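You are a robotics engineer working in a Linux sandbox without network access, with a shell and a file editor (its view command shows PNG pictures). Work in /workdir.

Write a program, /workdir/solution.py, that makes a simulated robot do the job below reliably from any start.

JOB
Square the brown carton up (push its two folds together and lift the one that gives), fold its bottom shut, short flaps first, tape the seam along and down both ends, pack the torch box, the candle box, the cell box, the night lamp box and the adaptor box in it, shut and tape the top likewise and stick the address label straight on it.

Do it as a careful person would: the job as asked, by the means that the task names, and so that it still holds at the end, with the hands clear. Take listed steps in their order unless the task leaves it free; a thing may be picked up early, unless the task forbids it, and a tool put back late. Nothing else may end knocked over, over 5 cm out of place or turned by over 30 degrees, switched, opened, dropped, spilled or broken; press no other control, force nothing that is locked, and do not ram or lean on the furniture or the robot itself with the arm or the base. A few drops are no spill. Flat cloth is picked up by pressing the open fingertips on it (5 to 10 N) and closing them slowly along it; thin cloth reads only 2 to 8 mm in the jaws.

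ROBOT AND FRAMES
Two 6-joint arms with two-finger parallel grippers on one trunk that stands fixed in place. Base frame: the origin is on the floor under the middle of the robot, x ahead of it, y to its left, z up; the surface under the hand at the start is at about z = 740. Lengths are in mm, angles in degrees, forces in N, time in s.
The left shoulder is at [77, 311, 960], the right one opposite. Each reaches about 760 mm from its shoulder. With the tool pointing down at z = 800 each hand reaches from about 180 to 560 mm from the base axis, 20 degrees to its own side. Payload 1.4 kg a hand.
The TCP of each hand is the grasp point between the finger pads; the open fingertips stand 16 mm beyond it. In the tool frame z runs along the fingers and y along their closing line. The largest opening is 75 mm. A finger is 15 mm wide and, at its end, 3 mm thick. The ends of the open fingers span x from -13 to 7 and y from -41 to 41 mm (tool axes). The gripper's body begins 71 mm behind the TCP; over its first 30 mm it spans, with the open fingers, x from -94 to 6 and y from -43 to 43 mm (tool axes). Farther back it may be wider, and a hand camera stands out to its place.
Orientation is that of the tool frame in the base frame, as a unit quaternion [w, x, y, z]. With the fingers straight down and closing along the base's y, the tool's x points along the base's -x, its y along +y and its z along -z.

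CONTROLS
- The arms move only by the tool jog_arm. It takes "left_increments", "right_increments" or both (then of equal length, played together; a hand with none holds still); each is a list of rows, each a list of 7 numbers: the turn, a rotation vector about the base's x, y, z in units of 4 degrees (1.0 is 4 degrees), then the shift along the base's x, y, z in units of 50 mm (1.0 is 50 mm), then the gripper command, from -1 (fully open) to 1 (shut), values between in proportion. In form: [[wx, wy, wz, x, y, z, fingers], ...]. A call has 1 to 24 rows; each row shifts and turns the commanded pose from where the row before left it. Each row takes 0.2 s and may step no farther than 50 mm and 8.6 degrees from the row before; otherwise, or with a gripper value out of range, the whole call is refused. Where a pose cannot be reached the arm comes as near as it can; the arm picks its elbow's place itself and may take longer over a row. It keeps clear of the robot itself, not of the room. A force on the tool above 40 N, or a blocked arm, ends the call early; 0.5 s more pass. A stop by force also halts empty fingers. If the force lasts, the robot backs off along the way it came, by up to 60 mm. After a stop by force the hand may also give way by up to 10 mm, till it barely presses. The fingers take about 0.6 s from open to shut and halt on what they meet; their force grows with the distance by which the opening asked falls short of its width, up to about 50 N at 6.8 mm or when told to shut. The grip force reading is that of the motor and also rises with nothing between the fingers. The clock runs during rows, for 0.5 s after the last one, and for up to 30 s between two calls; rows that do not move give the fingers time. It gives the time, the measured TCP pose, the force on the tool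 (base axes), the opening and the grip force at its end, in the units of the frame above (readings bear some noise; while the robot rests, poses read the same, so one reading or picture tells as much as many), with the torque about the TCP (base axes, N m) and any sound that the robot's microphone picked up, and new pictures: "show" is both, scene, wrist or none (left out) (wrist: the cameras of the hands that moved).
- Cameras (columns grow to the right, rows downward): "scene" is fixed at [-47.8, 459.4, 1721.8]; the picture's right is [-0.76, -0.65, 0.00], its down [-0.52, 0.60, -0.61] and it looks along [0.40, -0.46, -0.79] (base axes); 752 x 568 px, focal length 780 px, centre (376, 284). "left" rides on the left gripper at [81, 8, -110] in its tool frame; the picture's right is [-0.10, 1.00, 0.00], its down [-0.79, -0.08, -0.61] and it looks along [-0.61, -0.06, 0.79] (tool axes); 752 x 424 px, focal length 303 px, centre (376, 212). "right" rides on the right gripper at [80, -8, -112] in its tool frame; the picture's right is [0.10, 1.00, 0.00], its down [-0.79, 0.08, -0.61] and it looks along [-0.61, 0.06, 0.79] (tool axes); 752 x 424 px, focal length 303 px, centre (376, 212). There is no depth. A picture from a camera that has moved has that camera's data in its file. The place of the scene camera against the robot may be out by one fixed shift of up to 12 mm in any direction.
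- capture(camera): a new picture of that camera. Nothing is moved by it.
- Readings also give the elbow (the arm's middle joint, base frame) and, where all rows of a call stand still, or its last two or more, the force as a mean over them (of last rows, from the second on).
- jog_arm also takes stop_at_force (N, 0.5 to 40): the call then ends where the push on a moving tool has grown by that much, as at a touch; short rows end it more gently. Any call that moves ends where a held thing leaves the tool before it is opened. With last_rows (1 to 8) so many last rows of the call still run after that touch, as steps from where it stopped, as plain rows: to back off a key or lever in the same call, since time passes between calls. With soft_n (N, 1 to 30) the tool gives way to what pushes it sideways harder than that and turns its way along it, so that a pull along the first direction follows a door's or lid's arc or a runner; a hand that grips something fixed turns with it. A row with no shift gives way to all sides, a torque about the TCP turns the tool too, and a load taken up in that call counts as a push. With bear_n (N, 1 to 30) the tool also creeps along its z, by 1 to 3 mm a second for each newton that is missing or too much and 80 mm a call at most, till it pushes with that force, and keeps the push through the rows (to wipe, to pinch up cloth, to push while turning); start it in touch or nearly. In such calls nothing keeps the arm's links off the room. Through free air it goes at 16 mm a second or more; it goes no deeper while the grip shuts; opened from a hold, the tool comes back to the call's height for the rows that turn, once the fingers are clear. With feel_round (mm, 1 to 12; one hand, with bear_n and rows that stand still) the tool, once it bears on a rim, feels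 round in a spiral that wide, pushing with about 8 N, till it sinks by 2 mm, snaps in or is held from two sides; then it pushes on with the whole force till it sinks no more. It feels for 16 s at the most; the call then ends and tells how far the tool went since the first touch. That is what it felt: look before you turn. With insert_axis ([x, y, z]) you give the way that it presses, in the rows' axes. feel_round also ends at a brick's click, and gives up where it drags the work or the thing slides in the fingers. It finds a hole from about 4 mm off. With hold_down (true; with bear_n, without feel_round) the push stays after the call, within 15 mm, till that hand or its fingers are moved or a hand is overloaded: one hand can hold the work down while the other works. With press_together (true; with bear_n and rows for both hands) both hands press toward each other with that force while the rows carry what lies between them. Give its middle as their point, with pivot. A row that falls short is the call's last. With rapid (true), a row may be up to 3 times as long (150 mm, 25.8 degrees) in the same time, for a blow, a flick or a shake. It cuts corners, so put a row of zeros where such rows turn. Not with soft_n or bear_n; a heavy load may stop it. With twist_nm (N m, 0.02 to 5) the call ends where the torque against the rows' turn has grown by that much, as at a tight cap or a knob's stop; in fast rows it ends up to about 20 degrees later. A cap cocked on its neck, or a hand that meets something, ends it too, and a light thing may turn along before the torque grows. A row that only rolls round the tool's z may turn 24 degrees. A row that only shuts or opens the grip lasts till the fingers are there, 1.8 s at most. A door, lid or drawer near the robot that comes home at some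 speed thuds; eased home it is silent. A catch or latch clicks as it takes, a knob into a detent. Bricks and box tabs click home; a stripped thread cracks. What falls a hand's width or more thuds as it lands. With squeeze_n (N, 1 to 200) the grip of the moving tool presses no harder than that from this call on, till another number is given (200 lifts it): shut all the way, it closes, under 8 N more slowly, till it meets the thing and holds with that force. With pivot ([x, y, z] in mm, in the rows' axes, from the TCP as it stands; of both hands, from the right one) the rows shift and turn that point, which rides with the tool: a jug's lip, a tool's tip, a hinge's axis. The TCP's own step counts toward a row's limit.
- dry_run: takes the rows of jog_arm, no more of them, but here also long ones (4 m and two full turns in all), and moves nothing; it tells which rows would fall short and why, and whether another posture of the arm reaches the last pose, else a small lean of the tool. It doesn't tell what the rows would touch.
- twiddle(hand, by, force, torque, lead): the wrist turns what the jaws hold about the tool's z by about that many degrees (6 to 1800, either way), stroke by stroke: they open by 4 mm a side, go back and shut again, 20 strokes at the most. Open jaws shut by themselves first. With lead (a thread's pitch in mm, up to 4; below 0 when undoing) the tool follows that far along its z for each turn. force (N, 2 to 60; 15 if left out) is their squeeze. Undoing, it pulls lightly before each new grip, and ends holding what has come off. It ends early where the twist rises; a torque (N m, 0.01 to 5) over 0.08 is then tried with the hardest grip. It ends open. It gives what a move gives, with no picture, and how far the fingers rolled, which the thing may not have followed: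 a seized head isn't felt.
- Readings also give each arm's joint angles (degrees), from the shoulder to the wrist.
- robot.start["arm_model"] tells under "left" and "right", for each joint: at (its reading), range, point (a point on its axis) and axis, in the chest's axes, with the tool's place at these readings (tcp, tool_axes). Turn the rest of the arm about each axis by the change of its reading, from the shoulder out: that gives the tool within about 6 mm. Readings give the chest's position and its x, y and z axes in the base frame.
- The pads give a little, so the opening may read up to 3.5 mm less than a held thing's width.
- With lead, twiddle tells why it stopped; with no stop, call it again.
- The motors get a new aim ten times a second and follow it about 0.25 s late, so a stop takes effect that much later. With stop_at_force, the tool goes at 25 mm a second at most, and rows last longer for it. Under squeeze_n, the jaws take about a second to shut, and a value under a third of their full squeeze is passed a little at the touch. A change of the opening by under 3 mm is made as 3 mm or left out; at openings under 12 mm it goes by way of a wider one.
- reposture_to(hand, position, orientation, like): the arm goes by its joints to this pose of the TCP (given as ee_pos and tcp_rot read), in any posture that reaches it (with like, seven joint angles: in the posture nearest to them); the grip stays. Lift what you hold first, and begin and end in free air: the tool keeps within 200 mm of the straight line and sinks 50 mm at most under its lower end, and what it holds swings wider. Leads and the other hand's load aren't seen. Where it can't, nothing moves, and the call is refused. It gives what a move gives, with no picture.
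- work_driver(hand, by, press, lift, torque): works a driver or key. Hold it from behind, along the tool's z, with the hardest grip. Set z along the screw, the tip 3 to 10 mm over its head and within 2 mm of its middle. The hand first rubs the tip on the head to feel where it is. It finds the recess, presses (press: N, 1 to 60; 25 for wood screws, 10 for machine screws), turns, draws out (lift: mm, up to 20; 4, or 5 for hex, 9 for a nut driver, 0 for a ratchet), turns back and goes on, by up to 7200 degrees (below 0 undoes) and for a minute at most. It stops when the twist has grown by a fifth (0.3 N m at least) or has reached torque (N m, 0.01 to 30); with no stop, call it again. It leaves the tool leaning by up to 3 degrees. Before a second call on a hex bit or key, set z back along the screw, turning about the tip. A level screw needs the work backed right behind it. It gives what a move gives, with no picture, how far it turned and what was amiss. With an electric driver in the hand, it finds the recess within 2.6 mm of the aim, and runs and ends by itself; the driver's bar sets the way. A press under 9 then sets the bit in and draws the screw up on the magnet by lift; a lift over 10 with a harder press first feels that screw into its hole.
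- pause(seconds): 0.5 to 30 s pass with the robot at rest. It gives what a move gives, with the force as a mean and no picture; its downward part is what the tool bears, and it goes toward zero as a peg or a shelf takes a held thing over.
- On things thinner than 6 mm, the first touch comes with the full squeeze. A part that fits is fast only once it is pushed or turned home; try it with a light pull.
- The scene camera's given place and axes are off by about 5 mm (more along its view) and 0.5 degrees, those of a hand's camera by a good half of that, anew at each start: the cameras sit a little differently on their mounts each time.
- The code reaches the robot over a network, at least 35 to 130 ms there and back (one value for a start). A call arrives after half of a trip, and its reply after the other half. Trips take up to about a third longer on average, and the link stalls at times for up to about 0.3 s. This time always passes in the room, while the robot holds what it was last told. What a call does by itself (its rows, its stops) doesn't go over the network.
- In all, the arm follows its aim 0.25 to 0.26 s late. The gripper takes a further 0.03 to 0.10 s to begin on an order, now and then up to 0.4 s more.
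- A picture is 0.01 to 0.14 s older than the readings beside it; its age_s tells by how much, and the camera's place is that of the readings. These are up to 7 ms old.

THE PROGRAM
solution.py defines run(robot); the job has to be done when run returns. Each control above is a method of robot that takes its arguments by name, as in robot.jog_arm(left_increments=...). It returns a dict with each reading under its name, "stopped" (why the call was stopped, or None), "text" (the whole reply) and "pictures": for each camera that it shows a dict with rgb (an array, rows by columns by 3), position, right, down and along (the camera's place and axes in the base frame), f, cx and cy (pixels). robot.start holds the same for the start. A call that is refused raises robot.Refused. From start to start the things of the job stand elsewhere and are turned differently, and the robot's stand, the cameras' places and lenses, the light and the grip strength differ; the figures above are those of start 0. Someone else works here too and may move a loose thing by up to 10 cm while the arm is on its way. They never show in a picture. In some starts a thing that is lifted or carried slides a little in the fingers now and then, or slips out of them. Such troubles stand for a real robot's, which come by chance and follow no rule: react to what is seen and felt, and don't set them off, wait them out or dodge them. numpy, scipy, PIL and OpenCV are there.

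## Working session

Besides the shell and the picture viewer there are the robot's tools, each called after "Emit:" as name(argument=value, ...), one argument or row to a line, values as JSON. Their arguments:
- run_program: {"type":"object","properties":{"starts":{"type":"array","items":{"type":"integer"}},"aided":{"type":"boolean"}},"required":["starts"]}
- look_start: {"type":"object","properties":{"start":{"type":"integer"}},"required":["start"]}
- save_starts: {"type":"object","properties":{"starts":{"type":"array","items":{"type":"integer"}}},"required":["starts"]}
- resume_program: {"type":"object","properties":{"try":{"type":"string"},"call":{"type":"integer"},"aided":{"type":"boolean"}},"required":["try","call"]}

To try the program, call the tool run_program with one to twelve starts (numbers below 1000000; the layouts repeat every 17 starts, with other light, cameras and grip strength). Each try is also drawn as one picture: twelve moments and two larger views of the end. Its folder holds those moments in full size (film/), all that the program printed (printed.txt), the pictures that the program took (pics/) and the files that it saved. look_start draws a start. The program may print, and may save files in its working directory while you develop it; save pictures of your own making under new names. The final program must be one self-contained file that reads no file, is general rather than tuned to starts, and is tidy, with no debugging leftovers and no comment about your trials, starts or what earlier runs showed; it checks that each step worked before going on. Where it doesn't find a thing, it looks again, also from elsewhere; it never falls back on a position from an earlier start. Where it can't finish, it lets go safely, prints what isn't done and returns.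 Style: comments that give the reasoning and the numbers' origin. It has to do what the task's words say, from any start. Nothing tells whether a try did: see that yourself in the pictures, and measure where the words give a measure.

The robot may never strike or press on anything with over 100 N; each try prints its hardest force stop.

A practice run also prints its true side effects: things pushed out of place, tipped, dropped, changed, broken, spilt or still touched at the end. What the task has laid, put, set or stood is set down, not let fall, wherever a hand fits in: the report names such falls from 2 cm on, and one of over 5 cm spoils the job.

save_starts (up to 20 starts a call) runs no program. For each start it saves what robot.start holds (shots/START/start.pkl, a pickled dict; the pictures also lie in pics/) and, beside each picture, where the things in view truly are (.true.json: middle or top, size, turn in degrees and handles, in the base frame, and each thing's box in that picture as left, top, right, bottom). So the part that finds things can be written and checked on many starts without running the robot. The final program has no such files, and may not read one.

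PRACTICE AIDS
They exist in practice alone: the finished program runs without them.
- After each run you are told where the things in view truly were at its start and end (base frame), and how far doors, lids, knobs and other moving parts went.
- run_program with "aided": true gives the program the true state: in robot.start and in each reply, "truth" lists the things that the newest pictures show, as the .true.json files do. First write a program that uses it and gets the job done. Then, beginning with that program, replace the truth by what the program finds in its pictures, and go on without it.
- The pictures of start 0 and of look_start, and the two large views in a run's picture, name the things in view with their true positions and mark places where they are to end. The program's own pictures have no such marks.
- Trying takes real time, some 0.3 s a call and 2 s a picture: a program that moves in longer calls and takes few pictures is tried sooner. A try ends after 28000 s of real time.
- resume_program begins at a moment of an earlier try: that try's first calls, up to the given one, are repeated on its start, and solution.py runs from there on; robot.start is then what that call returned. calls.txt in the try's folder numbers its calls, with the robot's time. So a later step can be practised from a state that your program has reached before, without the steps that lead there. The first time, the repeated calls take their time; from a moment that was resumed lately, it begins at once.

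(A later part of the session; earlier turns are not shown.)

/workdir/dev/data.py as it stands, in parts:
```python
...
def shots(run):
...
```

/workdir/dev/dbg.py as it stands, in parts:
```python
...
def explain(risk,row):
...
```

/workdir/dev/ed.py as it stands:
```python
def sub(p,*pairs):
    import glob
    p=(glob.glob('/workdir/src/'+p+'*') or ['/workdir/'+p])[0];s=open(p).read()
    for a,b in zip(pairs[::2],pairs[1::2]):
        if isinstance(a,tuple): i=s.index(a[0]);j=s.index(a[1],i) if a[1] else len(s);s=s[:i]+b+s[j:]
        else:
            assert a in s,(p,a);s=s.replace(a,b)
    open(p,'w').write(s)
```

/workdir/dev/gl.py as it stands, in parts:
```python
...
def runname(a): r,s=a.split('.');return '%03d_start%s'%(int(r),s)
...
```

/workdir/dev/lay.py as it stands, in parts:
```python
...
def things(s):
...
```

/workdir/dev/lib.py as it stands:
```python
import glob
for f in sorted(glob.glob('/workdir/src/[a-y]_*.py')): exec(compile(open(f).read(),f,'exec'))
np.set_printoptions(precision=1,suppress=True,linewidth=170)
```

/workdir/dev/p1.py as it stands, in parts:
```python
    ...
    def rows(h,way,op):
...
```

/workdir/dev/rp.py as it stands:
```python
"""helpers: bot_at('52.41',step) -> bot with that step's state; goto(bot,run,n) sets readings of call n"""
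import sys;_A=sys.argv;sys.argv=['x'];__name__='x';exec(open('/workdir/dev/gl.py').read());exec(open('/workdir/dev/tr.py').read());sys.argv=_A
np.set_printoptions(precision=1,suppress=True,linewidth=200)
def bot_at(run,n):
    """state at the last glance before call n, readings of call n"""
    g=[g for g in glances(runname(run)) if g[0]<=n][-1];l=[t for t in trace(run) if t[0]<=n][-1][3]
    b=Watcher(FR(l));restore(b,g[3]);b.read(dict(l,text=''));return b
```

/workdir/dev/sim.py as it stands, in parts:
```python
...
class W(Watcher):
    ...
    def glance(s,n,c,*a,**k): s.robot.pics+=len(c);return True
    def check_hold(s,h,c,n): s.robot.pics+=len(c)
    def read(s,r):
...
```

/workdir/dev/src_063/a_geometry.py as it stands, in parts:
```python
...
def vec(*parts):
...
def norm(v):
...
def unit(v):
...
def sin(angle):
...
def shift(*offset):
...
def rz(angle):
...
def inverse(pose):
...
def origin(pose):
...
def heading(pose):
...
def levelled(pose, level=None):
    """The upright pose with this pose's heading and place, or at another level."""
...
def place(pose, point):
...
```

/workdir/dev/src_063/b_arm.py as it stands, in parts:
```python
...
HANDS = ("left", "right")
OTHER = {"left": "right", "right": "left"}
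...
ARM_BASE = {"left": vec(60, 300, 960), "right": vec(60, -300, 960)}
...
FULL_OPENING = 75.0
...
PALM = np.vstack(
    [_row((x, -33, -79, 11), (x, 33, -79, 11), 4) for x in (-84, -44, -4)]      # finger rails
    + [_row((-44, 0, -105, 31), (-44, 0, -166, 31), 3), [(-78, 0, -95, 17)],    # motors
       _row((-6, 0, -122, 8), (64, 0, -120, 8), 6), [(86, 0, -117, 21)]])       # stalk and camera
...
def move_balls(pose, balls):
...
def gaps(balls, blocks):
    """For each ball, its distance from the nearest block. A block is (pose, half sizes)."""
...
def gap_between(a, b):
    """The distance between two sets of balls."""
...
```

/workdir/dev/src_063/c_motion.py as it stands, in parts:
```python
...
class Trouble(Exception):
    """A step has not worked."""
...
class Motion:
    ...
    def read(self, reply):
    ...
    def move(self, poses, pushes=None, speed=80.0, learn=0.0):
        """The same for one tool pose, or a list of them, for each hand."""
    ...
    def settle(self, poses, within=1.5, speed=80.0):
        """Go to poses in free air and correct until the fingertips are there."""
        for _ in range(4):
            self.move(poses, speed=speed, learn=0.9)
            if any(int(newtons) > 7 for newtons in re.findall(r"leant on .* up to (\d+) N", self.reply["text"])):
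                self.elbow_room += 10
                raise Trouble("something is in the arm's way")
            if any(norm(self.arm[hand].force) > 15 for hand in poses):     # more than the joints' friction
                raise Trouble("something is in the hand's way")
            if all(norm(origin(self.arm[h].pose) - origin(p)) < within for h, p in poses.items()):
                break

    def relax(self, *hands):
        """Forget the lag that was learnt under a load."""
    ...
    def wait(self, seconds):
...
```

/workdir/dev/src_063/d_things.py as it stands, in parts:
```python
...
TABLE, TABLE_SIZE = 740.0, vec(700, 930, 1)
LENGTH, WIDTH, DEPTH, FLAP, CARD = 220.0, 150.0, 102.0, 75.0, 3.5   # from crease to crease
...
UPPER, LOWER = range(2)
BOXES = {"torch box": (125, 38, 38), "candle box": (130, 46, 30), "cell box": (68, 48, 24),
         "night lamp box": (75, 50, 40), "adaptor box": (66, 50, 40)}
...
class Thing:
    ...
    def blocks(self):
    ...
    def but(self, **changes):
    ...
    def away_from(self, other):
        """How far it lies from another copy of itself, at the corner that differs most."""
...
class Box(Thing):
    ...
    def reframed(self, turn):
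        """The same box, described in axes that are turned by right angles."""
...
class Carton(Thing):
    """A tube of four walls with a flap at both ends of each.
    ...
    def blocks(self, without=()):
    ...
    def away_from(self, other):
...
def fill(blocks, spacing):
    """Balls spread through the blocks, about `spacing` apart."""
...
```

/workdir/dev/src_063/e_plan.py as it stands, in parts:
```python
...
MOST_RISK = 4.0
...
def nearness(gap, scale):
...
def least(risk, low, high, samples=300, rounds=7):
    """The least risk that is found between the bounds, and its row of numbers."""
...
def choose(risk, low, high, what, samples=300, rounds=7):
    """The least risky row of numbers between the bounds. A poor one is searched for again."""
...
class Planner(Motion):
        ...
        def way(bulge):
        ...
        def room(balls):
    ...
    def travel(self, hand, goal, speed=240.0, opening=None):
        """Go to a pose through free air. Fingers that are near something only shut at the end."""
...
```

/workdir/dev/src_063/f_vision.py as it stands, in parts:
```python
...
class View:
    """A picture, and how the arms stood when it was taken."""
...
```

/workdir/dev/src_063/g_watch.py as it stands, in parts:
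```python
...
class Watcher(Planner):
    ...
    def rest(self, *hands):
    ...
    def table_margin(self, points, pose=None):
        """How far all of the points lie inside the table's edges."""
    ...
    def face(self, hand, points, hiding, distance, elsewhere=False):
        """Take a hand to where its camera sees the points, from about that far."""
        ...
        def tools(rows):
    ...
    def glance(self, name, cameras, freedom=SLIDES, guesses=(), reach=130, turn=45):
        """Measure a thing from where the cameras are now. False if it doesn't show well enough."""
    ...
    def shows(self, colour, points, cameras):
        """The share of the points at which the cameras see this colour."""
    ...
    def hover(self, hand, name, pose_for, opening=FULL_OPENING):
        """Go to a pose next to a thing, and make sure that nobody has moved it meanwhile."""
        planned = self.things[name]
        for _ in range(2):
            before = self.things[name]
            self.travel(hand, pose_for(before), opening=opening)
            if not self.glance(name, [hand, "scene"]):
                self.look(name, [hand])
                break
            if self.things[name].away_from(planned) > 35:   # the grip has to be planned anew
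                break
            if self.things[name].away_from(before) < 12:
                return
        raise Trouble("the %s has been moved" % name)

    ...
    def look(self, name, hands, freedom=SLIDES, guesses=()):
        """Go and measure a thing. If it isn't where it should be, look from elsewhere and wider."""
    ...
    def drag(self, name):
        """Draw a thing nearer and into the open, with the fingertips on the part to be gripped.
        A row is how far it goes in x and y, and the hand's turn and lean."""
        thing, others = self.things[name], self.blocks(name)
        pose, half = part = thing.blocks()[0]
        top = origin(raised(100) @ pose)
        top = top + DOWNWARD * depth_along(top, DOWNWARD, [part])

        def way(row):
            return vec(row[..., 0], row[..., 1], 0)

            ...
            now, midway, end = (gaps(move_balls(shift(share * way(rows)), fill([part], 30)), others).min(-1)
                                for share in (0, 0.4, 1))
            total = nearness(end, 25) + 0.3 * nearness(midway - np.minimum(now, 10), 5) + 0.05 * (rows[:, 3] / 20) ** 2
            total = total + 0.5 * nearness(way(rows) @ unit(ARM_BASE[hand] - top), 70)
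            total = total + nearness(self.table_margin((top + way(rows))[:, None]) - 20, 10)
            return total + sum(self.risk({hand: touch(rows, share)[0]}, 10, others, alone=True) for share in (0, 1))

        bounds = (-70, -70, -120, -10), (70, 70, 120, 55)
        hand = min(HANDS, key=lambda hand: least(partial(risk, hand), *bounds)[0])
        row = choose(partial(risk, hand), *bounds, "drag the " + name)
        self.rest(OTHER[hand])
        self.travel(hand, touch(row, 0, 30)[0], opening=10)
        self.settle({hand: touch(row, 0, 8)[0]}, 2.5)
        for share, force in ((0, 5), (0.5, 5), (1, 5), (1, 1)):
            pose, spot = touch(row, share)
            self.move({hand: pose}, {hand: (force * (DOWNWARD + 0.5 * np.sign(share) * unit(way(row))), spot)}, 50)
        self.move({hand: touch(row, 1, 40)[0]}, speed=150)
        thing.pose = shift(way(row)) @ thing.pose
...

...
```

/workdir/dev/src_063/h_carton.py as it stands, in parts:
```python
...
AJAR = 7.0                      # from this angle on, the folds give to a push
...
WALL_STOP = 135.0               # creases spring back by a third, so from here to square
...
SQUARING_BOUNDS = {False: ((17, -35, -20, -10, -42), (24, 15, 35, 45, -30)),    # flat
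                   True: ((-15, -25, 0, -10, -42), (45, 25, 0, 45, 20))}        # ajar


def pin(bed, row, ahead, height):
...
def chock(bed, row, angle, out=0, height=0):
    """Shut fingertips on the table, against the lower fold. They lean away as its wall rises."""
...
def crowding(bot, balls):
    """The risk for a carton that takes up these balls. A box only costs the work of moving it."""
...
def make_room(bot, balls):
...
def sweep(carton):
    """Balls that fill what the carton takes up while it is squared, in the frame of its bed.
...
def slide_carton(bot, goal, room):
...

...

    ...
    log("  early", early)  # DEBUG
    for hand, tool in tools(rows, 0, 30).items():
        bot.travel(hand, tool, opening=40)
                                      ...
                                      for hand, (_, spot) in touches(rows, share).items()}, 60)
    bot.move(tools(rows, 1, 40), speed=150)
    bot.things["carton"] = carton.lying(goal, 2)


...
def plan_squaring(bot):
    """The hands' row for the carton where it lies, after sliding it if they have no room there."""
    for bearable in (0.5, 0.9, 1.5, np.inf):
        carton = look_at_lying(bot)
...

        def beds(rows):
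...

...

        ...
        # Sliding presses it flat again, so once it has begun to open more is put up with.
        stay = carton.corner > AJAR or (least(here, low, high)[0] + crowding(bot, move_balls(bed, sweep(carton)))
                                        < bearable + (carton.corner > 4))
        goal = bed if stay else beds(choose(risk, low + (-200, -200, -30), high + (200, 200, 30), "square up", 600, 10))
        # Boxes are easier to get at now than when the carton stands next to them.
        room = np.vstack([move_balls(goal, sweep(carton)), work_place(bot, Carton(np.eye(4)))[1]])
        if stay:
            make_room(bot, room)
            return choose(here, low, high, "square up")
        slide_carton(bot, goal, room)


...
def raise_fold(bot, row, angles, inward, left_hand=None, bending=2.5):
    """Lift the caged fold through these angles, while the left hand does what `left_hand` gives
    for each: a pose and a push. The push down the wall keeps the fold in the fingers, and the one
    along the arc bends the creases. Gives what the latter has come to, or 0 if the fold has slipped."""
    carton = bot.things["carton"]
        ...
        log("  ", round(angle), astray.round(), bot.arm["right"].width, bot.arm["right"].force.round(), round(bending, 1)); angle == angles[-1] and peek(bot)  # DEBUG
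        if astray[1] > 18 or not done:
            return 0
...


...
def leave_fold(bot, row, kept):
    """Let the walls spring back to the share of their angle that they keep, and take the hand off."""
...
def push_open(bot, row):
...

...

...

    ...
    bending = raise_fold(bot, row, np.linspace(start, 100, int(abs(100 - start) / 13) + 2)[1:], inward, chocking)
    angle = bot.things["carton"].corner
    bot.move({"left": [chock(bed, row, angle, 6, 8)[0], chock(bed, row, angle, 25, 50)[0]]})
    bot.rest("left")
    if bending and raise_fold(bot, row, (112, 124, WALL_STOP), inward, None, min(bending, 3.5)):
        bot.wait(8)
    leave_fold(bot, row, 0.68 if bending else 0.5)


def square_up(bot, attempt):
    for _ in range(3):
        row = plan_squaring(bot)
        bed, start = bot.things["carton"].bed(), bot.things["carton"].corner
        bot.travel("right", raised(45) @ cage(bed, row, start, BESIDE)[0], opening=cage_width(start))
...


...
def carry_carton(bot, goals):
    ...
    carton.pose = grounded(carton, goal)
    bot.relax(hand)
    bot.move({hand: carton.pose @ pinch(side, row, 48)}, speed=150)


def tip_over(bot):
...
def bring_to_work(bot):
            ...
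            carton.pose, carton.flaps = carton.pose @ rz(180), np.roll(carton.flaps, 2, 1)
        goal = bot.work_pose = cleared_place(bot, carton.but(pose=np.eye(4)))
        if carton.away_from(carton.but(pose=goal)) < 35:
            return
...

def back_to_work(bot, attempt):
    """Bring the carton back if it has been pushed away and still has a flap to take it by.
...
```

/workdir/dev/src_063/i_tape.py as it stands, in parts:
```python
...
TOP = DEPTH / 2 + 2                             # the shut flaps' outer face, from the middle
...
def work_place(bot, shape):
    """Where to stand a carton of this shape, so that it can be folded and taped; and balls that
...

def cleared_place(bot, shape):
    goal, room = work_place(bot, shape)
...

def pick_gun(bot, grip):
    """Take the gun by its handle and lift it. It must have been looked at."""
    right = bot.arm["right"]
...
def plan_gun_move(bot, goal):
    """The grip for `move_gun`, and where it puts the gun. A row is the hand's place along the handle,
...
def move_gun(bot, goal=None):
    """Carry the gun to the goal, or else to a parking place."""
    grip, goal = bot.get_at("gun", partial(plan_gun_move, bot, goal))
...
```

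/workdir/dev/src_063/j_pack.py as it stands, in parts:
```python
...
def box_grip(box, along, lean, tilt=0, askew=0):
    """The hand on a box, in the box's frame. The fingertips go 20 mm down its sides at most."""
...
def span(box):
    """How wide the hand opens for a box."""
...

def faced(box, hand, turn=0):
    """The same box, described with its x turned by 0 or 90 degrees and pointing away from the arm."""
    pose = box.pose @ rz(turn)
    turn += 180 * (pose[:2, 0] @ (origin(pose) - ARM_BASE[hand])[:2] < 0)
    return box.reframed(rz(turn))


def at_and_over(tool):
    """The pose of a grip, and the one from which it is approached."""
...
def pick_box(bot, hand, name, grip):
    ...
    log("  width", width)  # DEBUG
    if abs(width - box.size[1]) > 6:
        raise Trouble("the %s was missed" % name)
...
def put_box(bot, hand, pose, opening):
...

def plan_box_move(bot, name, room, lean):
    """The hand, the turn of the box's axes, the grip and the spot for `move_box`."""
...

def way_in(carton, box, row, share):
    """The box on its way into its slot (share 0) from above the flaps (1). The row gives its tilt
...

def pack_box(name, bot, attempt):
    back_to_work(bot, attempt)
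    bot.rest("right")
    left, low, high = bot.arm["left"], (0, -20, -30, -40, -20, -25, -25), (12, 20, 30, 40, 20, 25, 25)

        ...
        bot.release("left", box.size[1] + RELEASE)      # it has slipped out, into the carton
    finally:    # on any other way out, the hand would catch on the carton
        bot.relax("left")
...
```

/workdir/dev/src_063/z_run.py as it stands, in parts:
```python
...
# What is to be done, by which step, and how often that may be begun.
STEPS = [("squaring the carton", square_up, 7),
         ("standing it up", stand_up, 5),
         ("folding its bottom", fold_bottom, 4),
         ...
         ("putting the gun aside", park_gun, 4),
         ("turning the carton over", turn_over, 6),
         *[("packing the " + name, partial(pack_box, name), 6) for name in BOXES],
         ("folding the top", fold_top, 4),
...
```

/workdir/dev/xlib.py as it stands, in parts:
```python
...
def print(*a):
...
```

```bash
cd /workdir; export OMP_NUM_THREADS=1 OPENBLAS_NUM_THREADS=1; cp -r src dev/src_064; cat > /tmp/e.py <<'EOF'
exec(open('/workdir/dev/ed.py').read())
sub('j_',
('def faced(', 'def at_and_over'), '''def faced(box, hand, turn=0):
    """The same box, described with its x pointing away from the arm: along it, or at `turn` to that."""
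    turn += 90 * (box.size[1] > box.size[0])
    turn += 180 * ((box.pose @ rz(turn))[:2, 0] @ (origin(box.pose) - ARM_BASE[hand])[:2] < 0)
    return box.reframed(rz(turn))


''',
'''    if abs(width - box.size[1]) > 6:''', '''    if not -6 < width - box.size[1] < 10:       # a box that is gripped aslant reads wider''',
('def plan_box_move', 'def way_in('), '''def grip_bounds(box):
    """Bounds on the numbers of `box_grip`. Tilted further, the upper finger would miss the box."""
    return (-10, 0, -box.size[2] / 2, -12), (10, 60, box.size[2] / 2, 12)


def grip_risk(bot, hand, box, pose, rows):
    """The risk in taking the box from this pose, or in leaving it there."""
    aslant = 0.3 * np.abs(rows[:, 2:4]).sum(-1)     # a degree adds this much to the width between the pads
    total = 0.05 * ((rows[:, :4] / (30, 100, 10, 10)) ** 2).sum(-1)
    total = total + 0.5 * nearness(span(box) - box.size[1] - aslant - 8, 4)
    return total + sum(0.7 * bot.risk({hand: tool}, span(box), bot.blocks(box.name), alone=True)
                       for tool in at_and_over(pose @ box_grip(box, *rows.T[:4])))


def grip_options(bot, name):
    """Each hand with each way round in which it can span the box, and the least risk in that."""
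    for hand in HANDS:
        for turn in (0, 90):
            box = faced(bot.things[name], hand, turn)
            if box.size[1] < FULL_OPENING - 6:
                yield least(partial(grip_risk, bot, hand, box, box.pose), *grip_bounds(box))[0], hand, turn


def plan_box_move(bot, name, room, lean):
    """The hand, the box as that faces it, the grip and the spot for `move_box`."""
    others, lying = bot.blocks(name), faced(bot.things[name], "left")

    def spots(rows):
        return shift(rows[..., 4], rows[..., 5], TABLE + lying.size[2] / 2) @ rz(rows[..., 6])

    def risk(hand, turn, rows):
        box, spot = faced(lying, hand, turn), spots(rows) @ rz(turn)
        balls = move_balls(spot, fill(box.parts, 30))
        total = nearness(gaps(balls, others).min(-1), 10) + nearness(bot.table_margin(balls[..., :3]), 8)
        total = total + nearness(gap_between(balls, room), 8) + 0.2 * nearness(rows[:, 5], 150) + abs(turn) / 450
        total = total + grip_risk(bot, hand, box, box.pose, rows) + grip_risk(bot, hand, box, spot, rows)
        for tool in at_and_over(spots(rows) @ box_grip(lying, 0, lean)):
            total = total + 0.5 * (bot.risk({"left": tool}, span(lying), others, alone=True, margin=6)
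                                   + nearness(gap_between(move_balls(tool, PALM), room), 10))
        return total

    bounds = np.hstack([grip_bounds(lying), [(230, -150, -100), (680, 480, 60)]])
    options = [(hand, turn) for value, hand, across in grip_options(bot, name) if value < MOST_RISK
               for turn in {across, -across}] or [("left", 0)]
    hand, turn = min(options, key=lambda option: least(partial(risk, *option), *bounds, 400, 6)[0])
    row, box = choose(partial(risk, hand, turn), *bounds, "move the " + name, 600, 12), faced(lying, hand, turn)
    log("  by", hand, turn)  # DEBUG
    return hand, box, box_grip(box, *row[:4]), spots(row) @ rz(turn)


def move_box(bot, name, room, lean=40):
    """Move a box away from the balls of `room`, to where the left hand can take it with this lean.
    One that is hard to get at is first dragged into the open."""
    for bearable in (0.7, 1.0):
        log("  grips", *[(round(value, 2), hand, turn) for value, hand, turn in grip_options(bot, name)])  # DEBUG
        if min(grip_options(bot, name))[0] < bearable or not bot.drag(name):
            break
    hand, box, grip, spot = plan_box_move(bot, name, room, lean)
    bot.things[name] = box
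    bot.rest(OTHER[hand])
    pick_box(bot, hand, name, grip)
    bot.travel(hand, at_and_over(spot @ grip)[1], 180)
    put_box(bot, hand, spot, span(box))
    bot.move({hand: at_and_over(spot @ grip)[1]}, speed=150)
    bot.things[name] = faced(box.but(pose=spot), "left")
    bot.rest("right")


''')
sub('g_',
('        planned = self.things[name]\n', '        raise Trouble("the %s has been moved" % name)'), '''        planned = self.things[name]
        for _ in range(3):
            before = self.things[name]
            self.travel(hand, pose_for(before), opening=opening)
            seen = self.glance(name, [hand, "scene"])
            if not seen:
                self.look(name, [hand])
            if self.things[name].away_from(planned) > 35:   # the grip has to be planned anew
                break
            if seen and self.things[name].away_from(before) < 12:
                return
''',
'''A row is how far it goes in x and y, and the hand's turn and lean."""''', '''A row is how far it goes in x and y, and the hand's turn and lean. False if there is no room."""''',
('        hand = min(HANDS, key=lambda hand: least(partial(risk, hand)', '        self.rest(OTHER[hand])\n        self.travel(hand, touch'), '''        value, row, hand = min(((*least(partial(risk, hand), *bounds, 500, 9), hand) for hand in HANDS), key=lambda o: o[0])
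        log("  drag", name, hand, row, "risk %.2f" % value); explain(partial(risk, hand), row)  # DEBUG
        if value > MOST_RISK or norm(way(row)) < 15:
            return False
''',
('        self.look(name, [hand])\n\n    def get_at', None), '''        self.look(name, [hand])
        return True


''')
sub('i_',
('''    """Carry the gun to the goal, or else to a parking place."""''', '    pick_gun(bot, grip)\n    put_gun'), '''    """Carry the gun to the goal, or else to a parking place. Where there is no room for any grip,
    it is dragged out first."""
    for last in (False, False, True):
        try:
            grip, goal = plan_gun_move(bot, goal)
            break
        except Trouble:
            if last or not bot.drag("gun"):
                raise
''')
EOF
python /tmp/e.py; grep -n "adaptor box" runs/062_start81/out.txt | tail -8 | cut -c1-120; grep -n "adaptor box\|cell box" runs/064_start90/out.txt | tail -18 | cut -c1-120; cat > /tmp/a.py <<'EOF'
exec(open('/workdir/dev/rp.py').read())
log=lambda *a:print(*[round(float(x),2) if isinstance(x,(float,np.floating)) else x for x in a])
class Stop(Exception): pass
def trial(run,n,name):
    b=bot_at(run,n);print(run,n,name,origin(b.things[name].pose),heading(b.things[name].pose))
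    for k in ('rest','travel','settle','move','look'): setattr(b,k,lambda *a,**k:None)
    for _ in range(3):
        G=list(grip_options(b,name));print('  ',[(round(float(v),2),h,t) for v,h,t in G])
        if min(G)[0]<.7 or not b.drag(name): break
    try: plan_box_move(b,name,fill(b.things['carton'].blocks(),110),40)
    except Trouble as e: print(e)
for a in sys.argv[1:]:
    r,n,nm=a.split(':');trial(r,int(n),[k for k in BOXES if k.startswith(nm)][0])
EOF
python /tmp/a.py 64.87:519:ada 64.87:539:ada 64.101:324:cell
```

```text
293:  plan reach the adaptor box [  7.9  48.5   5.4  12.  353.3 -84.7 -35.6] risk 1.64
296:   see #569 adaptor box 0.91 [678. -35. 760.] 7.3 err [-0.  1.  0.] -0.2 tilt 0
298:  plan pack the adaptor box [  4.7  42.   12.   -8.3 -16.7 -31.2  -5.4 -25.   -8.5] risk 0.53
300:   see #584 adaptor box 0.86 [358. -86. 760.] -27.0 err [ 0. -2.  0.] -0.5 tilt 0
302:  held adaptor box [ 0.8 -0.9  5.2] [ 0.1 11.7 -0. ] 13.3
303:   see #594 adaptor box 0.82 [500.  18. 958.] -28.2 err [ 2. -1. -7.] 0.4 tilt 1
304:   see #594 adaptor box 0.84 [501.  19. 964.] -28.2 err [ 3.  0. -1.] 0.3 tilt 1
306:  plan pack the adaptor box [ 12.   -5.9 -17.2 -21.5  -5.5 -25.    0.4] risk 0.54
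237:  held cell box [ 0.  -0.6  2.2] [ 0.1 -0.5 -0. ] 2.7
238:   see #438 cell box 0.94 [442.  36. 930.] -25.5 err [-1. -1. -0.] -0.4 tilt 14
239:   see #438 cell box 0.93 [441.  37. 932.] -25.6 err [-1.  0.  2.] -0.5 tilt 14
241:  plan pack the cell box [ 10.  -16.7   0.8  -6.    0.6  12.7  22.4] risk 0.62
260:== 10 packing the adaptor box call 475 t=708 cpu=88
262:   see #478 adaptor box 0.91 [612.  61. 760.] 80.3 err [2. 1. 0.] 0.4 tilt 0
263:  plan reach the adaptor box [-10.   52.7  17.9  -1.3 550.6 357.   -1.3] risk 0.64
266:   see #481 adaptor box 0.92 [609.  57. 760.] -100.0 err [-1. -3.  0.] 0.1 tilt 0
268:!! TROUBLE the adaptor box was missed
274:   see #499 adaptor box 0.89 [612.  61. 760.] -100.0 err [2. 2. 0.] 0.1 tilt 0
275:  plan reach the adaptor box [-10.   51.9  15.6   1.3 524.7 318.  -11.5] risk 0.48
278:   see #502 adaptor box 0.93 [609.  56. 760.] -99.9 err [-1. -3.  0.] 0.2 tilt 0
280:  plan pack the adaptor box [  0.7  41.3  12.   -8.6 -16.5 -18.  -13.  -16.6   3.6] risk 0.52
282:   see #517 adaptor box 0.93 [530. 320. 760.] -8.8 err [2. 3. 0.] 0.3 tilt 0
284:  held adaptor box [ 3.5 -0.2  8.6] [0.3 6.5 0.1] 14.1
285:   see #525 adaptor box 0.82 [488.  12. 954.] -26.7 err [ 3. -2. -2.] -0.6 tilt 3
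286:   see #525 adaptor box 0.78 [487.  13. 963.] -26.4 err [ 2. -1.  7.] -0.3 tilt 3
288:  plan pack the adaptor box [ 12.   -3.8 -16.4 -17.7  -7.3 -20.8  -0.4] risk 0.56
64.87 519 adaptor box [641.4 -29.1 760. ] 73.60339997171526
   [(6.96, 'left', 0), (12.84, 'left', 90), (0.08, 'right', 0), (4.69, 'right', 90)]
  plan move the adaptor box [  0.7  48.4  -0.2  -5.8 350.5 300.7  48. ] risk 0.20
  by right 0
64.87 539 adaptor box [682.  -69.6 760. ] 72.43493515342445
   [(4326.75, 'left', 0), (14.79, 'left', 90), (0.82, 'right', 0), (4.81, 'right', 90)]
  drag adaptor box right [-70.   -8.3  23.6  45. ] risk 0.54
   [(40.98, 'left', 0), (8.94, 'left', 90), (0.04, 'right', 0), (2.35, 'right', 90)]
  plan move the adaptor box [ -2.1  44.2   0.   -1.1 312.3 306.1  60. ] risk 0.13
  by right 0
64.101 324 cell box [720.4 153.5 752. ] -31.528485617845785
   [(0.61, 'left', 0), (417.06, 'left', 90), (7636683.93, 'right', 0), (7372.26, 'right', 90)]
  plan move the cell box [ -8.9  46.8  10.4  12.  387.5  32.7 -18.4] risk 2.98
  by left 0
```

```bash
cd /workdir; export OMP_NUM_THREADS=1 OPENBLAS_NUM_THREADS=1; cat runs/06[024]*/out.txt | grep -E '^ +(13|2[0-9]|3[0-9]|4[0-9]|5[0-5]) \[' | sed 's/[][]/ /g' | awk '{print int($4)}' | sort -n | head -8 | tr '\n' ' '; cat > /tmp/e.py <<'EOF'
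exec(open('/workdir/dev/ed.py').read())
sub('h_',
'''Gives what the latter has come to, or 0 if the fold has slipped."""''', '''Gives what the latter has come to, or 0 if the fold slips or jams."""''',
'''        if astray[1] > 18 or not done:''', '''        if max(astray[1], -astray[2]) > 18 or not done:''',
('''    angle = bot.things["carton"].corner
    bot.move({"left": [chock(bed, row, angle, 6, 8)''', 'def square_up'), '''    angle = bot.things["carton"].corner
    if not bending:     # without the left hand, a jammed carton would shoot away
        leave_fold(bot, row, 0.45)
    bot.move({"left": [chock(bed, row, angle, 6, 8)[0], chock(bed, row, angle, 25, 50)[0]]})
    bot.rest("left")
    if bending:
        bending = raise_fold(bot, row, (112, 124, WALL_STOP), inward, None, min(bending, 3.5))
        bot.wait(8 if bending else 1)
        leave_fold(bot, row, 0.68 if bending else 0.5)


''',
'for bearable in (0.5, 0.9, 1.5, np.inf):', 'for bearable in (0.45, 0.9, 1.5, np.inf):',
('        stay = carton.corner > AJAR or', '        goal = bed if stay'), '''        stay = carton.corner > 25 or (least(here, low, high)[0] / (4 if carton.corner > 4 else 1)
                                      + crowding(bot, move_balls(bed, sweep(carton))) < bearable)
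''',
'''beds(choose(risk, low + (-200, -200, -30), high + (200, 200, 30), "square up", 600, 10))''', '''beds(choose(risk, *np.hstack([SQUARING_BOUNDS[False], SLIDING]), "square up", 600, 10))''',
'''True: ((-15, -25, 0, -10, -42), (45, 25, 0, 45, 20))}        # ajar
''', '''True: ((-15, -25, 0, -10, -42), (45, 25, 0, 45, 20))}        # ajar
SLIDING = (-200, -200, -30), (200, 200, 30)     # how far the carton may first be shifted and turned
''',
'''    for hand, tool in tools(rows, 0, 30).items():''', '''    for hand, tool in tools(rows, 0, 25 + WIDTH * sin(carton.corner)).items():''',
'''    bot.move(tools(rows, 1, 40), speed=150)
    bot.things["carton"] = carton.lying(goal, 2)''', '''    bot.move(tools(rows, 1, 35 + WIDTH * sin(carton.corner)), speed=150)
    bot.things["carton"] = carton.lying(goal, carton.corner)''',
'''    for _ in range(3):
        row = plan_squaring(bot)''', '''    for _ in range(4):
        row = plan_squaring(bot)''')
sub('z_',
'square_up, 7', 'square_up, 14', 'stand_up, 5', 'stand_up, 8', 'turn_over, 6', 'turn_over, 9', 'name), 6)', 'name), 8)',
'''    bot.relax(hand)
    if arm.held and arm.width > 8:''', '''    bot.relax(hand)
    if arm.held:
        bot.wait(3)     # if it has slipped out, the fingers take this long to shut
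    if arm.held and arm.width > 8:''')
sub('j_',
'''def pack_box(name, bot, attempt):
    back_to_work(bot, attempt)
    bot.rest("right")
''', '''def fell_in(bot, name):
    """Whether the box has slipped out over the carton, and shows inside it."""
    carton, half = bot.things["carton"], vec(LENGTH, WIDTH) / 2
    if (np.abs(origin(inverse(carton.pose) @ bot.things[name].pose))[:2] > half + 20).any():
        return False
    inside = place(carton.pose, vec(*np.meshgrid(*np.linspace(10 - half, half - 10, 24).T), 0))
    bot.face("left", inside[::5, ::5].reshape(-1, 3), carton.blocks(), 300)
    return bot.shows(bot.things[name].marks[0][0], inside, ["left"]) > 0.02


def pack_box(name, bot, attempt):
    if attempt and fell_in(bot, name):
        del bot.things[name]
        return
    back_to_work(bot, attempt)
    bot.rest("right")
''',
('''    except Trouble:
        if left.width > 8:''', '    finally:    # on any'), '')
EOF
python /tmp/e.py; cat > /tmp/a.py <<'EOF'
exec(open('/workdir/dev/rp.py').read())
# colour shares inside the carton, from the left pictures taken after each box was packed
for a in sys.argv[1:]:
    run=runname(a);S=shots(run);L=open('runs/%s/out.txt'%run).read().split('\n')
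    for i,l in enumerate(L):
        if 'slot (' in l:
            n=int(L[i-1].split()[0][1:])-0;s=[s for s in S if s['n']==n][0];b=bot_at(a,n)
            v=View(b.cameras['left'],dict(s['pic'],rgb=rgb(s)),b.arm);b.view=lambda c:v
            half=vec(LENGTH,WIDTH)/2;inside=place(b.things['carton'].pose,vec(*np.meshgrid(*np.linspace(10-half,half-10,24).T),0))
            print(a,l.split("'")[1],*['%s %.3f'%(c,b.shows(c,inside,['left'])) for c in ('yellow','white','orange','blue','green')])
EOF
python /tmp/a.py 64.88 64.90 64.96 64.92
```

```text
-14 -10 -8 -8 -7 -7 -6 -6 64.88 tor yellow 0.011 white 0.000 orange 0.057 blue 0.000 green 0.001
64.88 can yellow 0.000 white 0.000 orange 0.000 blue 0.000 green 0.000
64.88 cel yellow 0.035 white 0.087 orange 0.056 blue 0.001 green 0.003
64.88 nig yellow 0.000 white 0.117 orange 0.009 blue 0.277 green 0.001
64.88 ada yellow 0.000 white 0.000 orange 0.000 blue 0.000 green 0.000
64.90 tor yellow 0.000 white 0.000 orange 0.000 blue 0.000 green 0.000
64.90 can yellow 0.012 white 0.000 orange 0.007 blue 0.000 green 0.002
64.90 cel yellow 0.022 white 0.086 orange 0.015 blue 0.001 green 0.003
64.90 nig yellow 0.000 white 0.000 orange 0.000 blue 0.000 green 0.000
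64.90 ada yellow 0.000 white 0.154 orange 0.000 blue 0.613 green 0.001
64.96 tor yellow 0.000 white 0.000 orange 0.000 blue 0.000 green 0.000
64.96 can yellow 0.087 white 0.002 orange 0.008 blue 0.002 green 0.003
64.96 cel yellow 0.049 white 0.080 orange 0.024 blue 0.001 green 0.004
64.96 nig yellow 0.000 white 0.000 orange 0.000 blue 0.000 green 0.000
64.96 ada yellow 0.000 white 0.124 orange 0.000 blue 0.200 green 0.000
64.92 tor yellow 0.000 white 0.000 orange 0.000 blue 0.000 green 0.000
64.92 can yellow 0.088 white 0.000 orange 0.004 blue 0.002 green 0.004
64.92 cel yellow 0.028 white 0.085 orange 0.059 blue 0.001 green 0.004
64.92 nig yellow 0.001 white 0.243 orange 0.011 blue 0.252 green 0.002
64.92 ada yellow 0.000 white 0.038 orange 0.000 blue 0.348 green 0.002
```

```bash
cd /workdir; export OMP_NUM_THREADS=1 OPENBLAS_NUM_THREADS=1; cat > /tmp/e.py <<'EOF'
exec(open('/workdir/dev/ed.py').read())
sub('j_',
('def fell_in', 'def pack_box'), '''def fell_in(bot, name):
    """Whether the box has slipped out over the carton, and does not lie anywhere outside it."""
    def beyond_walls():
        return (np.abs(origin(inverse(bot.things["carton"].pose) @ bot.things[name].pose))[:2] - (LENGTH / 2, WIDTH / 2)).max()

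    if beyond_walls() > 25:
        return False
    try:
        bot.look(name, HANDS)
    except Trouble:
        return True
    return beyond_walls() < 0


''')
EOF
python /tmp/e.py; sed -i 's/    def check_hold(s,h,c,n): s.robot.pics+=len(c)/    def check_hold(s,h,c,n): s.robot.pics+=len(c)\n    def shows(s,*a): return 0/' dev/sim.py; time python dev/sim.py 1,16,10,7 --to 11 2>&1 | cut -c1-170
```

```text
16 ok sim 581s calls 309 pics 124 cpu 94s 
     fold the flaps  risk 1.52 (palm:1 | | | | | | risk0.05:0 | | | | risk2:3) 
     turn the carton over  risk 1.59 (| | | | | joint:4 finger:-2 |) 
     !! IK tip_over 399 left [ 20.5  65.5  25.8  48.4  34.9 -19.7] -7.4 
     pack the candle box  risk 0.83 (wall:2 | wall:4 wall:4 rim:7 rim:8 | | | |) 
     move the cell box  risk 1.83 (risk8:10 | | | finger:1 | | |) 
     move the adaptor box  risk 1.19 (risk150:-85 grip_risk4:6 | | grip_risk4:6 | | | |)
1 ok sim 641s calls 350 pics 137 cpu 137s 
     square up  risk 0.89 (| | | |) 
     stand the carton  risk 1.16 (risk10:11 | | | | | | | |) 
     move the candle box  risk 1.19 (risk10:13 risk8:7 | | | | | risk10:11 | risk10:11) 
     move the cell box  risk 1.56 (risk10:6 | | | | | risk10:2 | risk10:11) 
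     move the adaptor box  risk 1.56 (risk10:11 risk8:6 risk150:104 | | | | | risk10:1 |) 
     stand the carton  risk 0.99 (risk10:11 | | | | | | | |) 
     stand the carton  risk 0.99 (risk10:11 | | | | | | | |) 
     stand the carton  risk 0.98 (risk10:11 | | | | | | | |) 
     stand the carton  risk 0.99 (risk10:12 | | | | | | | |) 
     stand the carton  risk 0.99 (risk10:12 | | | | | | | |) 
     fold the flaps  risk 1.63 (palm:1 | | | | | | risk0.05:0 | | | | risk2:3)
10 ok sim 561s calls 309 pics 125 cpu 96s 
     fold the flaps  risk 1.23 (palm:3 | | | | | | risk0.05:0 | | | |) 
       drag cell box left [  7.7   4.8 -31.6  27.9] risk 0.89 
     move the cell box  risk 1.71 (grip_risk4:-1 | | grip_risk4:-1 | | | |)
7 8 packing the cell box: no room to pack the cell box sim 542s calls 290 pics 100 cpu 84s 
     move the candle box  risk 0.83 (risk150:47 | | | | | risk10:9 |) 
     fold the flaps  risk 1.29 (palm:4 | | | | | | | | | | risk2:3) 
     move the torch box  risk 0.86 (risk10:9 risk8:12 risk150:193 | | | | | |) 
     move the cell box  risk 0.95 (risk150:-150 | | | | | |) 
     pack the cell box  risk 13.21 (rim:7 wall:-7 | rim:-7 wall:-4 rim:5 rim:6 rim:9 | | | palm:-4 | palm:-6)
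real	3m42.187s
user	6m26.305s
sys	0m8.085s
```

```bash
cd /workdir; export OMP_NUM_THREADS=1 OPENBLAS_NUM_THREADS=1; cat > /tmp/e.py <<'EOF'
exec(open('/workdir/dev/ed.py').read())
sub('j_',
('def grip_risk(', 'def way_in('), '''def grip_risk(bot, hand, box, pose, blocks, rows):
    """The risk in taking the box from this pose, or in leaving it there."""
    aslant = 0.3 * np.abs(rows[:, 2:4]).sum(-1)     # a degree adds this much to the width between the pads
    total = 0.05 * ((rows[:, :4] / (30, 100, 10, 10)) ** 2).sum(-1)
    total = total + 0.5 * nearness(span(box) - box.size[1] - aslant - 8, 4)
    return total + sum(0.7 * bot.risk({hand: tool}, span(box), blocks, alone=True)
                       for tool in at_and_over(pose @ box_grip(box, *rows.T[:4])))


def grip_options(bot, name, blocks):
    """(Least risk, hand, turn) for each hand and each way round in which it can span the box."""
    boxes = {(hand, turn): faced(bot.things[name], hand, turn) for hand in HANDS for turn in (0, 90)}
    return [(least(partial(grip_risk, bot, hand, box, box.pose, blocks), *grip_bounds(box))[0], hand, turn)
            for (hand, turn), box in boxes.items() if box.size[1] < FULL_OPENING - 6]


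def when_packing(bot, name):
    """The blocks that will be round a box when it is its turn to be packed."""
    carton = Carton(levelled(bot.work_pose, TABLE + TOP))
    carton.flaps[LOWER] = 90
    return bot.blocks("carton", *list(BOXES)[:list(BOXES).index(name) + 1]) + carton.blocks()


def plan_box_move(bot, name, room, lean=40):
    """How to move a box away from the balls of `room`, to where the left hand can take it with this
    lean. Gives the risk, the hand, the box as that faces it, the grip and the spot."""
    others, later, lying = bot.blocks(name), when_packing(bot, name), faced(bot.things[name], "left")

    def spots(rows):
        return shift(rows[..., 4], rows[..., 5], TABLE + lying.size[2] / 2) @ rz(rows[..., 6])

    def risk(hand, turn, rows):
        box, spot = faced(lying, hand, turn), spots(rows)
        balls = move_balls(spot, fill(lying.parts, 30))
        total = nearness(gaps(balls, others).min(-1), 10) + nearness(bot.table_margin(balls[..., :3]), 8)
        total = total + nearness(gap_between(balls, room), 8) + 0.2 * nearness(rows[:, 5], 150) + abs(turn) / 450
        total = total + nearness((spot[:, :3, 0] * unit(origin(spot) - ARM_BASE["left"])).sum(-1), 0.1)
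        total = total + sum(grip_risk(bot, hand, box, pose, others, rows) for pose in (box.pose, spot @ rz(turn)))
        return total + sum(0.5 * bot.risk({"left": tool}, span(lying), later, alone=True, margin=6)
                           for tool in at_and_over(spot @ box_grip(lying, 0, lean)))

    bounds = np.hstack([grip_bounds(lying), [(230, -150, -100), (680, 480, 60)]])
    options = [(hand, turn) for _, hand, across in sorted(grip_options(bot, name, others))[:3] for turn in {across, -across}]
    hand, turn = min(options, key=lambda option: least(partial(risk, *option), *bounds, 400, 6)[0])
    row, box = choose(partial(risk, hand, turn), *bounds, "move the " + name, 600, 12), faced(lying, hand, turn)
    log("  by", hand, turn)  # DEBUG
    return risk(hand, turn, row[None])[0], hand, box, box_grip(box, *row[:4]), spots(row) @ rz(turn)


def carry_box(bot, hand, box, grip, spot):
    bot.things[box.name] = box
    bot.rest(OTHER[hand])
    pick_box(bot, hand, box.name, grip)
    bot.travel(hand, at_and_over(spot @ grip)[1], 180)
    put_box(bot, hand, spot, span(box))
    bot.move({hand: at_and_over(spot @ grip)[1]}, speed=150)
    bot.things[box.name] = faced(box.but(pose=spot), "left")
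    bot.rest("right")


def move_box(bot, name, room, lean=40):
    """A box that is hard to get at is first dragged into the open."""
    for bearable in (0.7, 1.0):
        if min(grip_options(bot, name, bot.blocks(name)))[0] < bearable or not bot.drag(name):
            break
    carry_box(bot, *plan_box_move(bot, name, room, lean)[1:])


def fetch_boxes(bot, room):
    """Boxes that would be hard to get at behind the carton are fetched while that lies flat, if there is a place for them."""
    for name in BOXES:
        now, later = (min(grip_options(bot, name, blocks))[0] for blocks in (bot.blocks(name), when_packing(bot, name)))
        log("  grips", name, "%.2f %.2f" % (now, later))  # DEBUG
        if later > now + 0.2:
            try:
                value, *plan = plan_box_move(bot, name, room)
            except Trouble:
                continue
            if value < later + 0.5:
                carry_box(bot, *plan)
                bot.rest("left")


''')
sub('h_',
'''        room = np.vstack([move_balls(goal, sweep(carton)), work_place(bot, Carton(np.eye(4)))[1]])
        if stay:
            make_room(bot, room)
''', '''        bot.work_pose, room = work_place(bot, Carton(np.eye(4)))
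        room = np.vstack([move_balls(goal, sweep(carton)), room])
        if stay:
            make_room(bot, room)
            if carton.corner < AJAR:
                fetch_boxes(bot, room)
''',
'''        goal = bot.work_pose = cleared_place(bot, carton.but(pose=np.eye(4)))
''', '''        goal, room = work_place(bot, carton.but(pose=np.eye(4)))
        bot.work_pose = goal
        make_room(bot, room)
''')
sub('i_', ('def cleared_place', 'def pick_gun'), '')
EOF
python /tmp/e.py; grep -n cleared_place src/*; time python dev/sim.py 1,16,10,7,13,5,2,12 --to 11 2>&1 | grep -v "fold the flaps\|stand the carton" | cut -c1-170; for i in 1 16 10 7 13 5 2 12; do echo -n "$i: "; grep -E "^== (0|5|6|7|8|9|10) |grips|plan move the .* box|drag" /tmp/sim_$i.txt | awk '/^==/{printf "[%s] ",$2;next} /grips/{if ($NF-$(NF-1)>0.1) printf "g:%s %s>%s ",$2,$(NF-1),$NF;next} /drag/{printf "DRAG ";next} {printf "%s(%s) ",$4,$NF}'; echo; done
```

```text
16 ok sim 589s calls 309 pics 124 cpu 95s 
     turn the carton over  risk 1.77 (| | | | | joint:4 finger:-2 |) 
     !! IK tip_over 402 left [ 20.5  65.6  25.8  48.3  34.5 -20.1] -7.5 
     move the cell box  risk 2.04 (risk8:7 | | | finger:1 | finger:1 | |) 
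     move the adaptor box  risk 1.21 (risk150:-87 grip_risk4:6 | | grip_risk4:6 | | | |)
1 ok sim 652s calls 352 pics 137 cpu 110s 
     square up  risk 0.89 (| | | |) 
     move the night lamp box  risk 0.97 (risk10:11 risk8:7 risk150:220 | | | | | |) 
     move the adaptor box  risk 1.08 (risk10:12 risk8:7 risk150:108 | | | | | |) 
10 ok sim 598s calls 328 pics 129 cpu 71s 
7 ok sim 612s calls 327 pics 128 cpu 77s 
     move the torch box  risk 0.98 (risk150:61 | | | | | |) 
     pack the torch box  risk 0.96 (wall:3 | wall:4 | | | |) 
     move the adaptor box  risk 2.24 (risk150:-124 grip_risk4:-1 | | grip_risk4:-1 | | | |)
13 ok sim 573s calls 309 pics 125 cpu 63s 
5 ok sim 528s calls 287 pics 120 cpu 59s 
2 ok sim 574s calls 311 pics 125 cpu 62s 
12 ok sim 532s calls 288 pics 120 cpu 63s 
1: [0] candle(0.59) cell(0.22) night(0.97) adaptor(1.08) [5] adaptor(0.11) [6] torch(0.73) [7] [8] cell(0.09) [9] [10] 
16: [0] [5] candle(0.42) [6] torch(0.61) [7] [8] cell(2.04) [9] night(0.39) [10] adaptor(1.21) 
10: [0] adaptor(0.12) g:cell 0.09>0.53 cell(0.44) [5] candle(0.49) [6] [7] [8] DRAG cell(0.24) [9] [10] adaptor(0.07) 
7: [0] torch(0.29) candle(0.66) [5] candle(0.73) night(0.36) [6] torch(0.98) [7] [8] cell(0.26) [9] [10] adaptor(2.24) 
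13: [0] [5] candle(0.09) [6] [7] [8] cell(0.12) [9] night(0.17) [10] adaptor(0.42) 
5: [0] night(0.06) [5] [6] [7] [8] cell(0.06) [9] [10] adaptor(0.56) 
2: [0] candle(0.07) night(0.11) g:adaptor 0.08>0.28 [5] [6] [7] [8] cell(0.07) [9] [10] adaptor(0.54) 
12: [0] night(0.14) [5] [6] [7] candle(0.07) [8] [9] [10] adaptor(0.66) 
real	5m8.786s
user	9m42.656s
sys	0m9.906s
```

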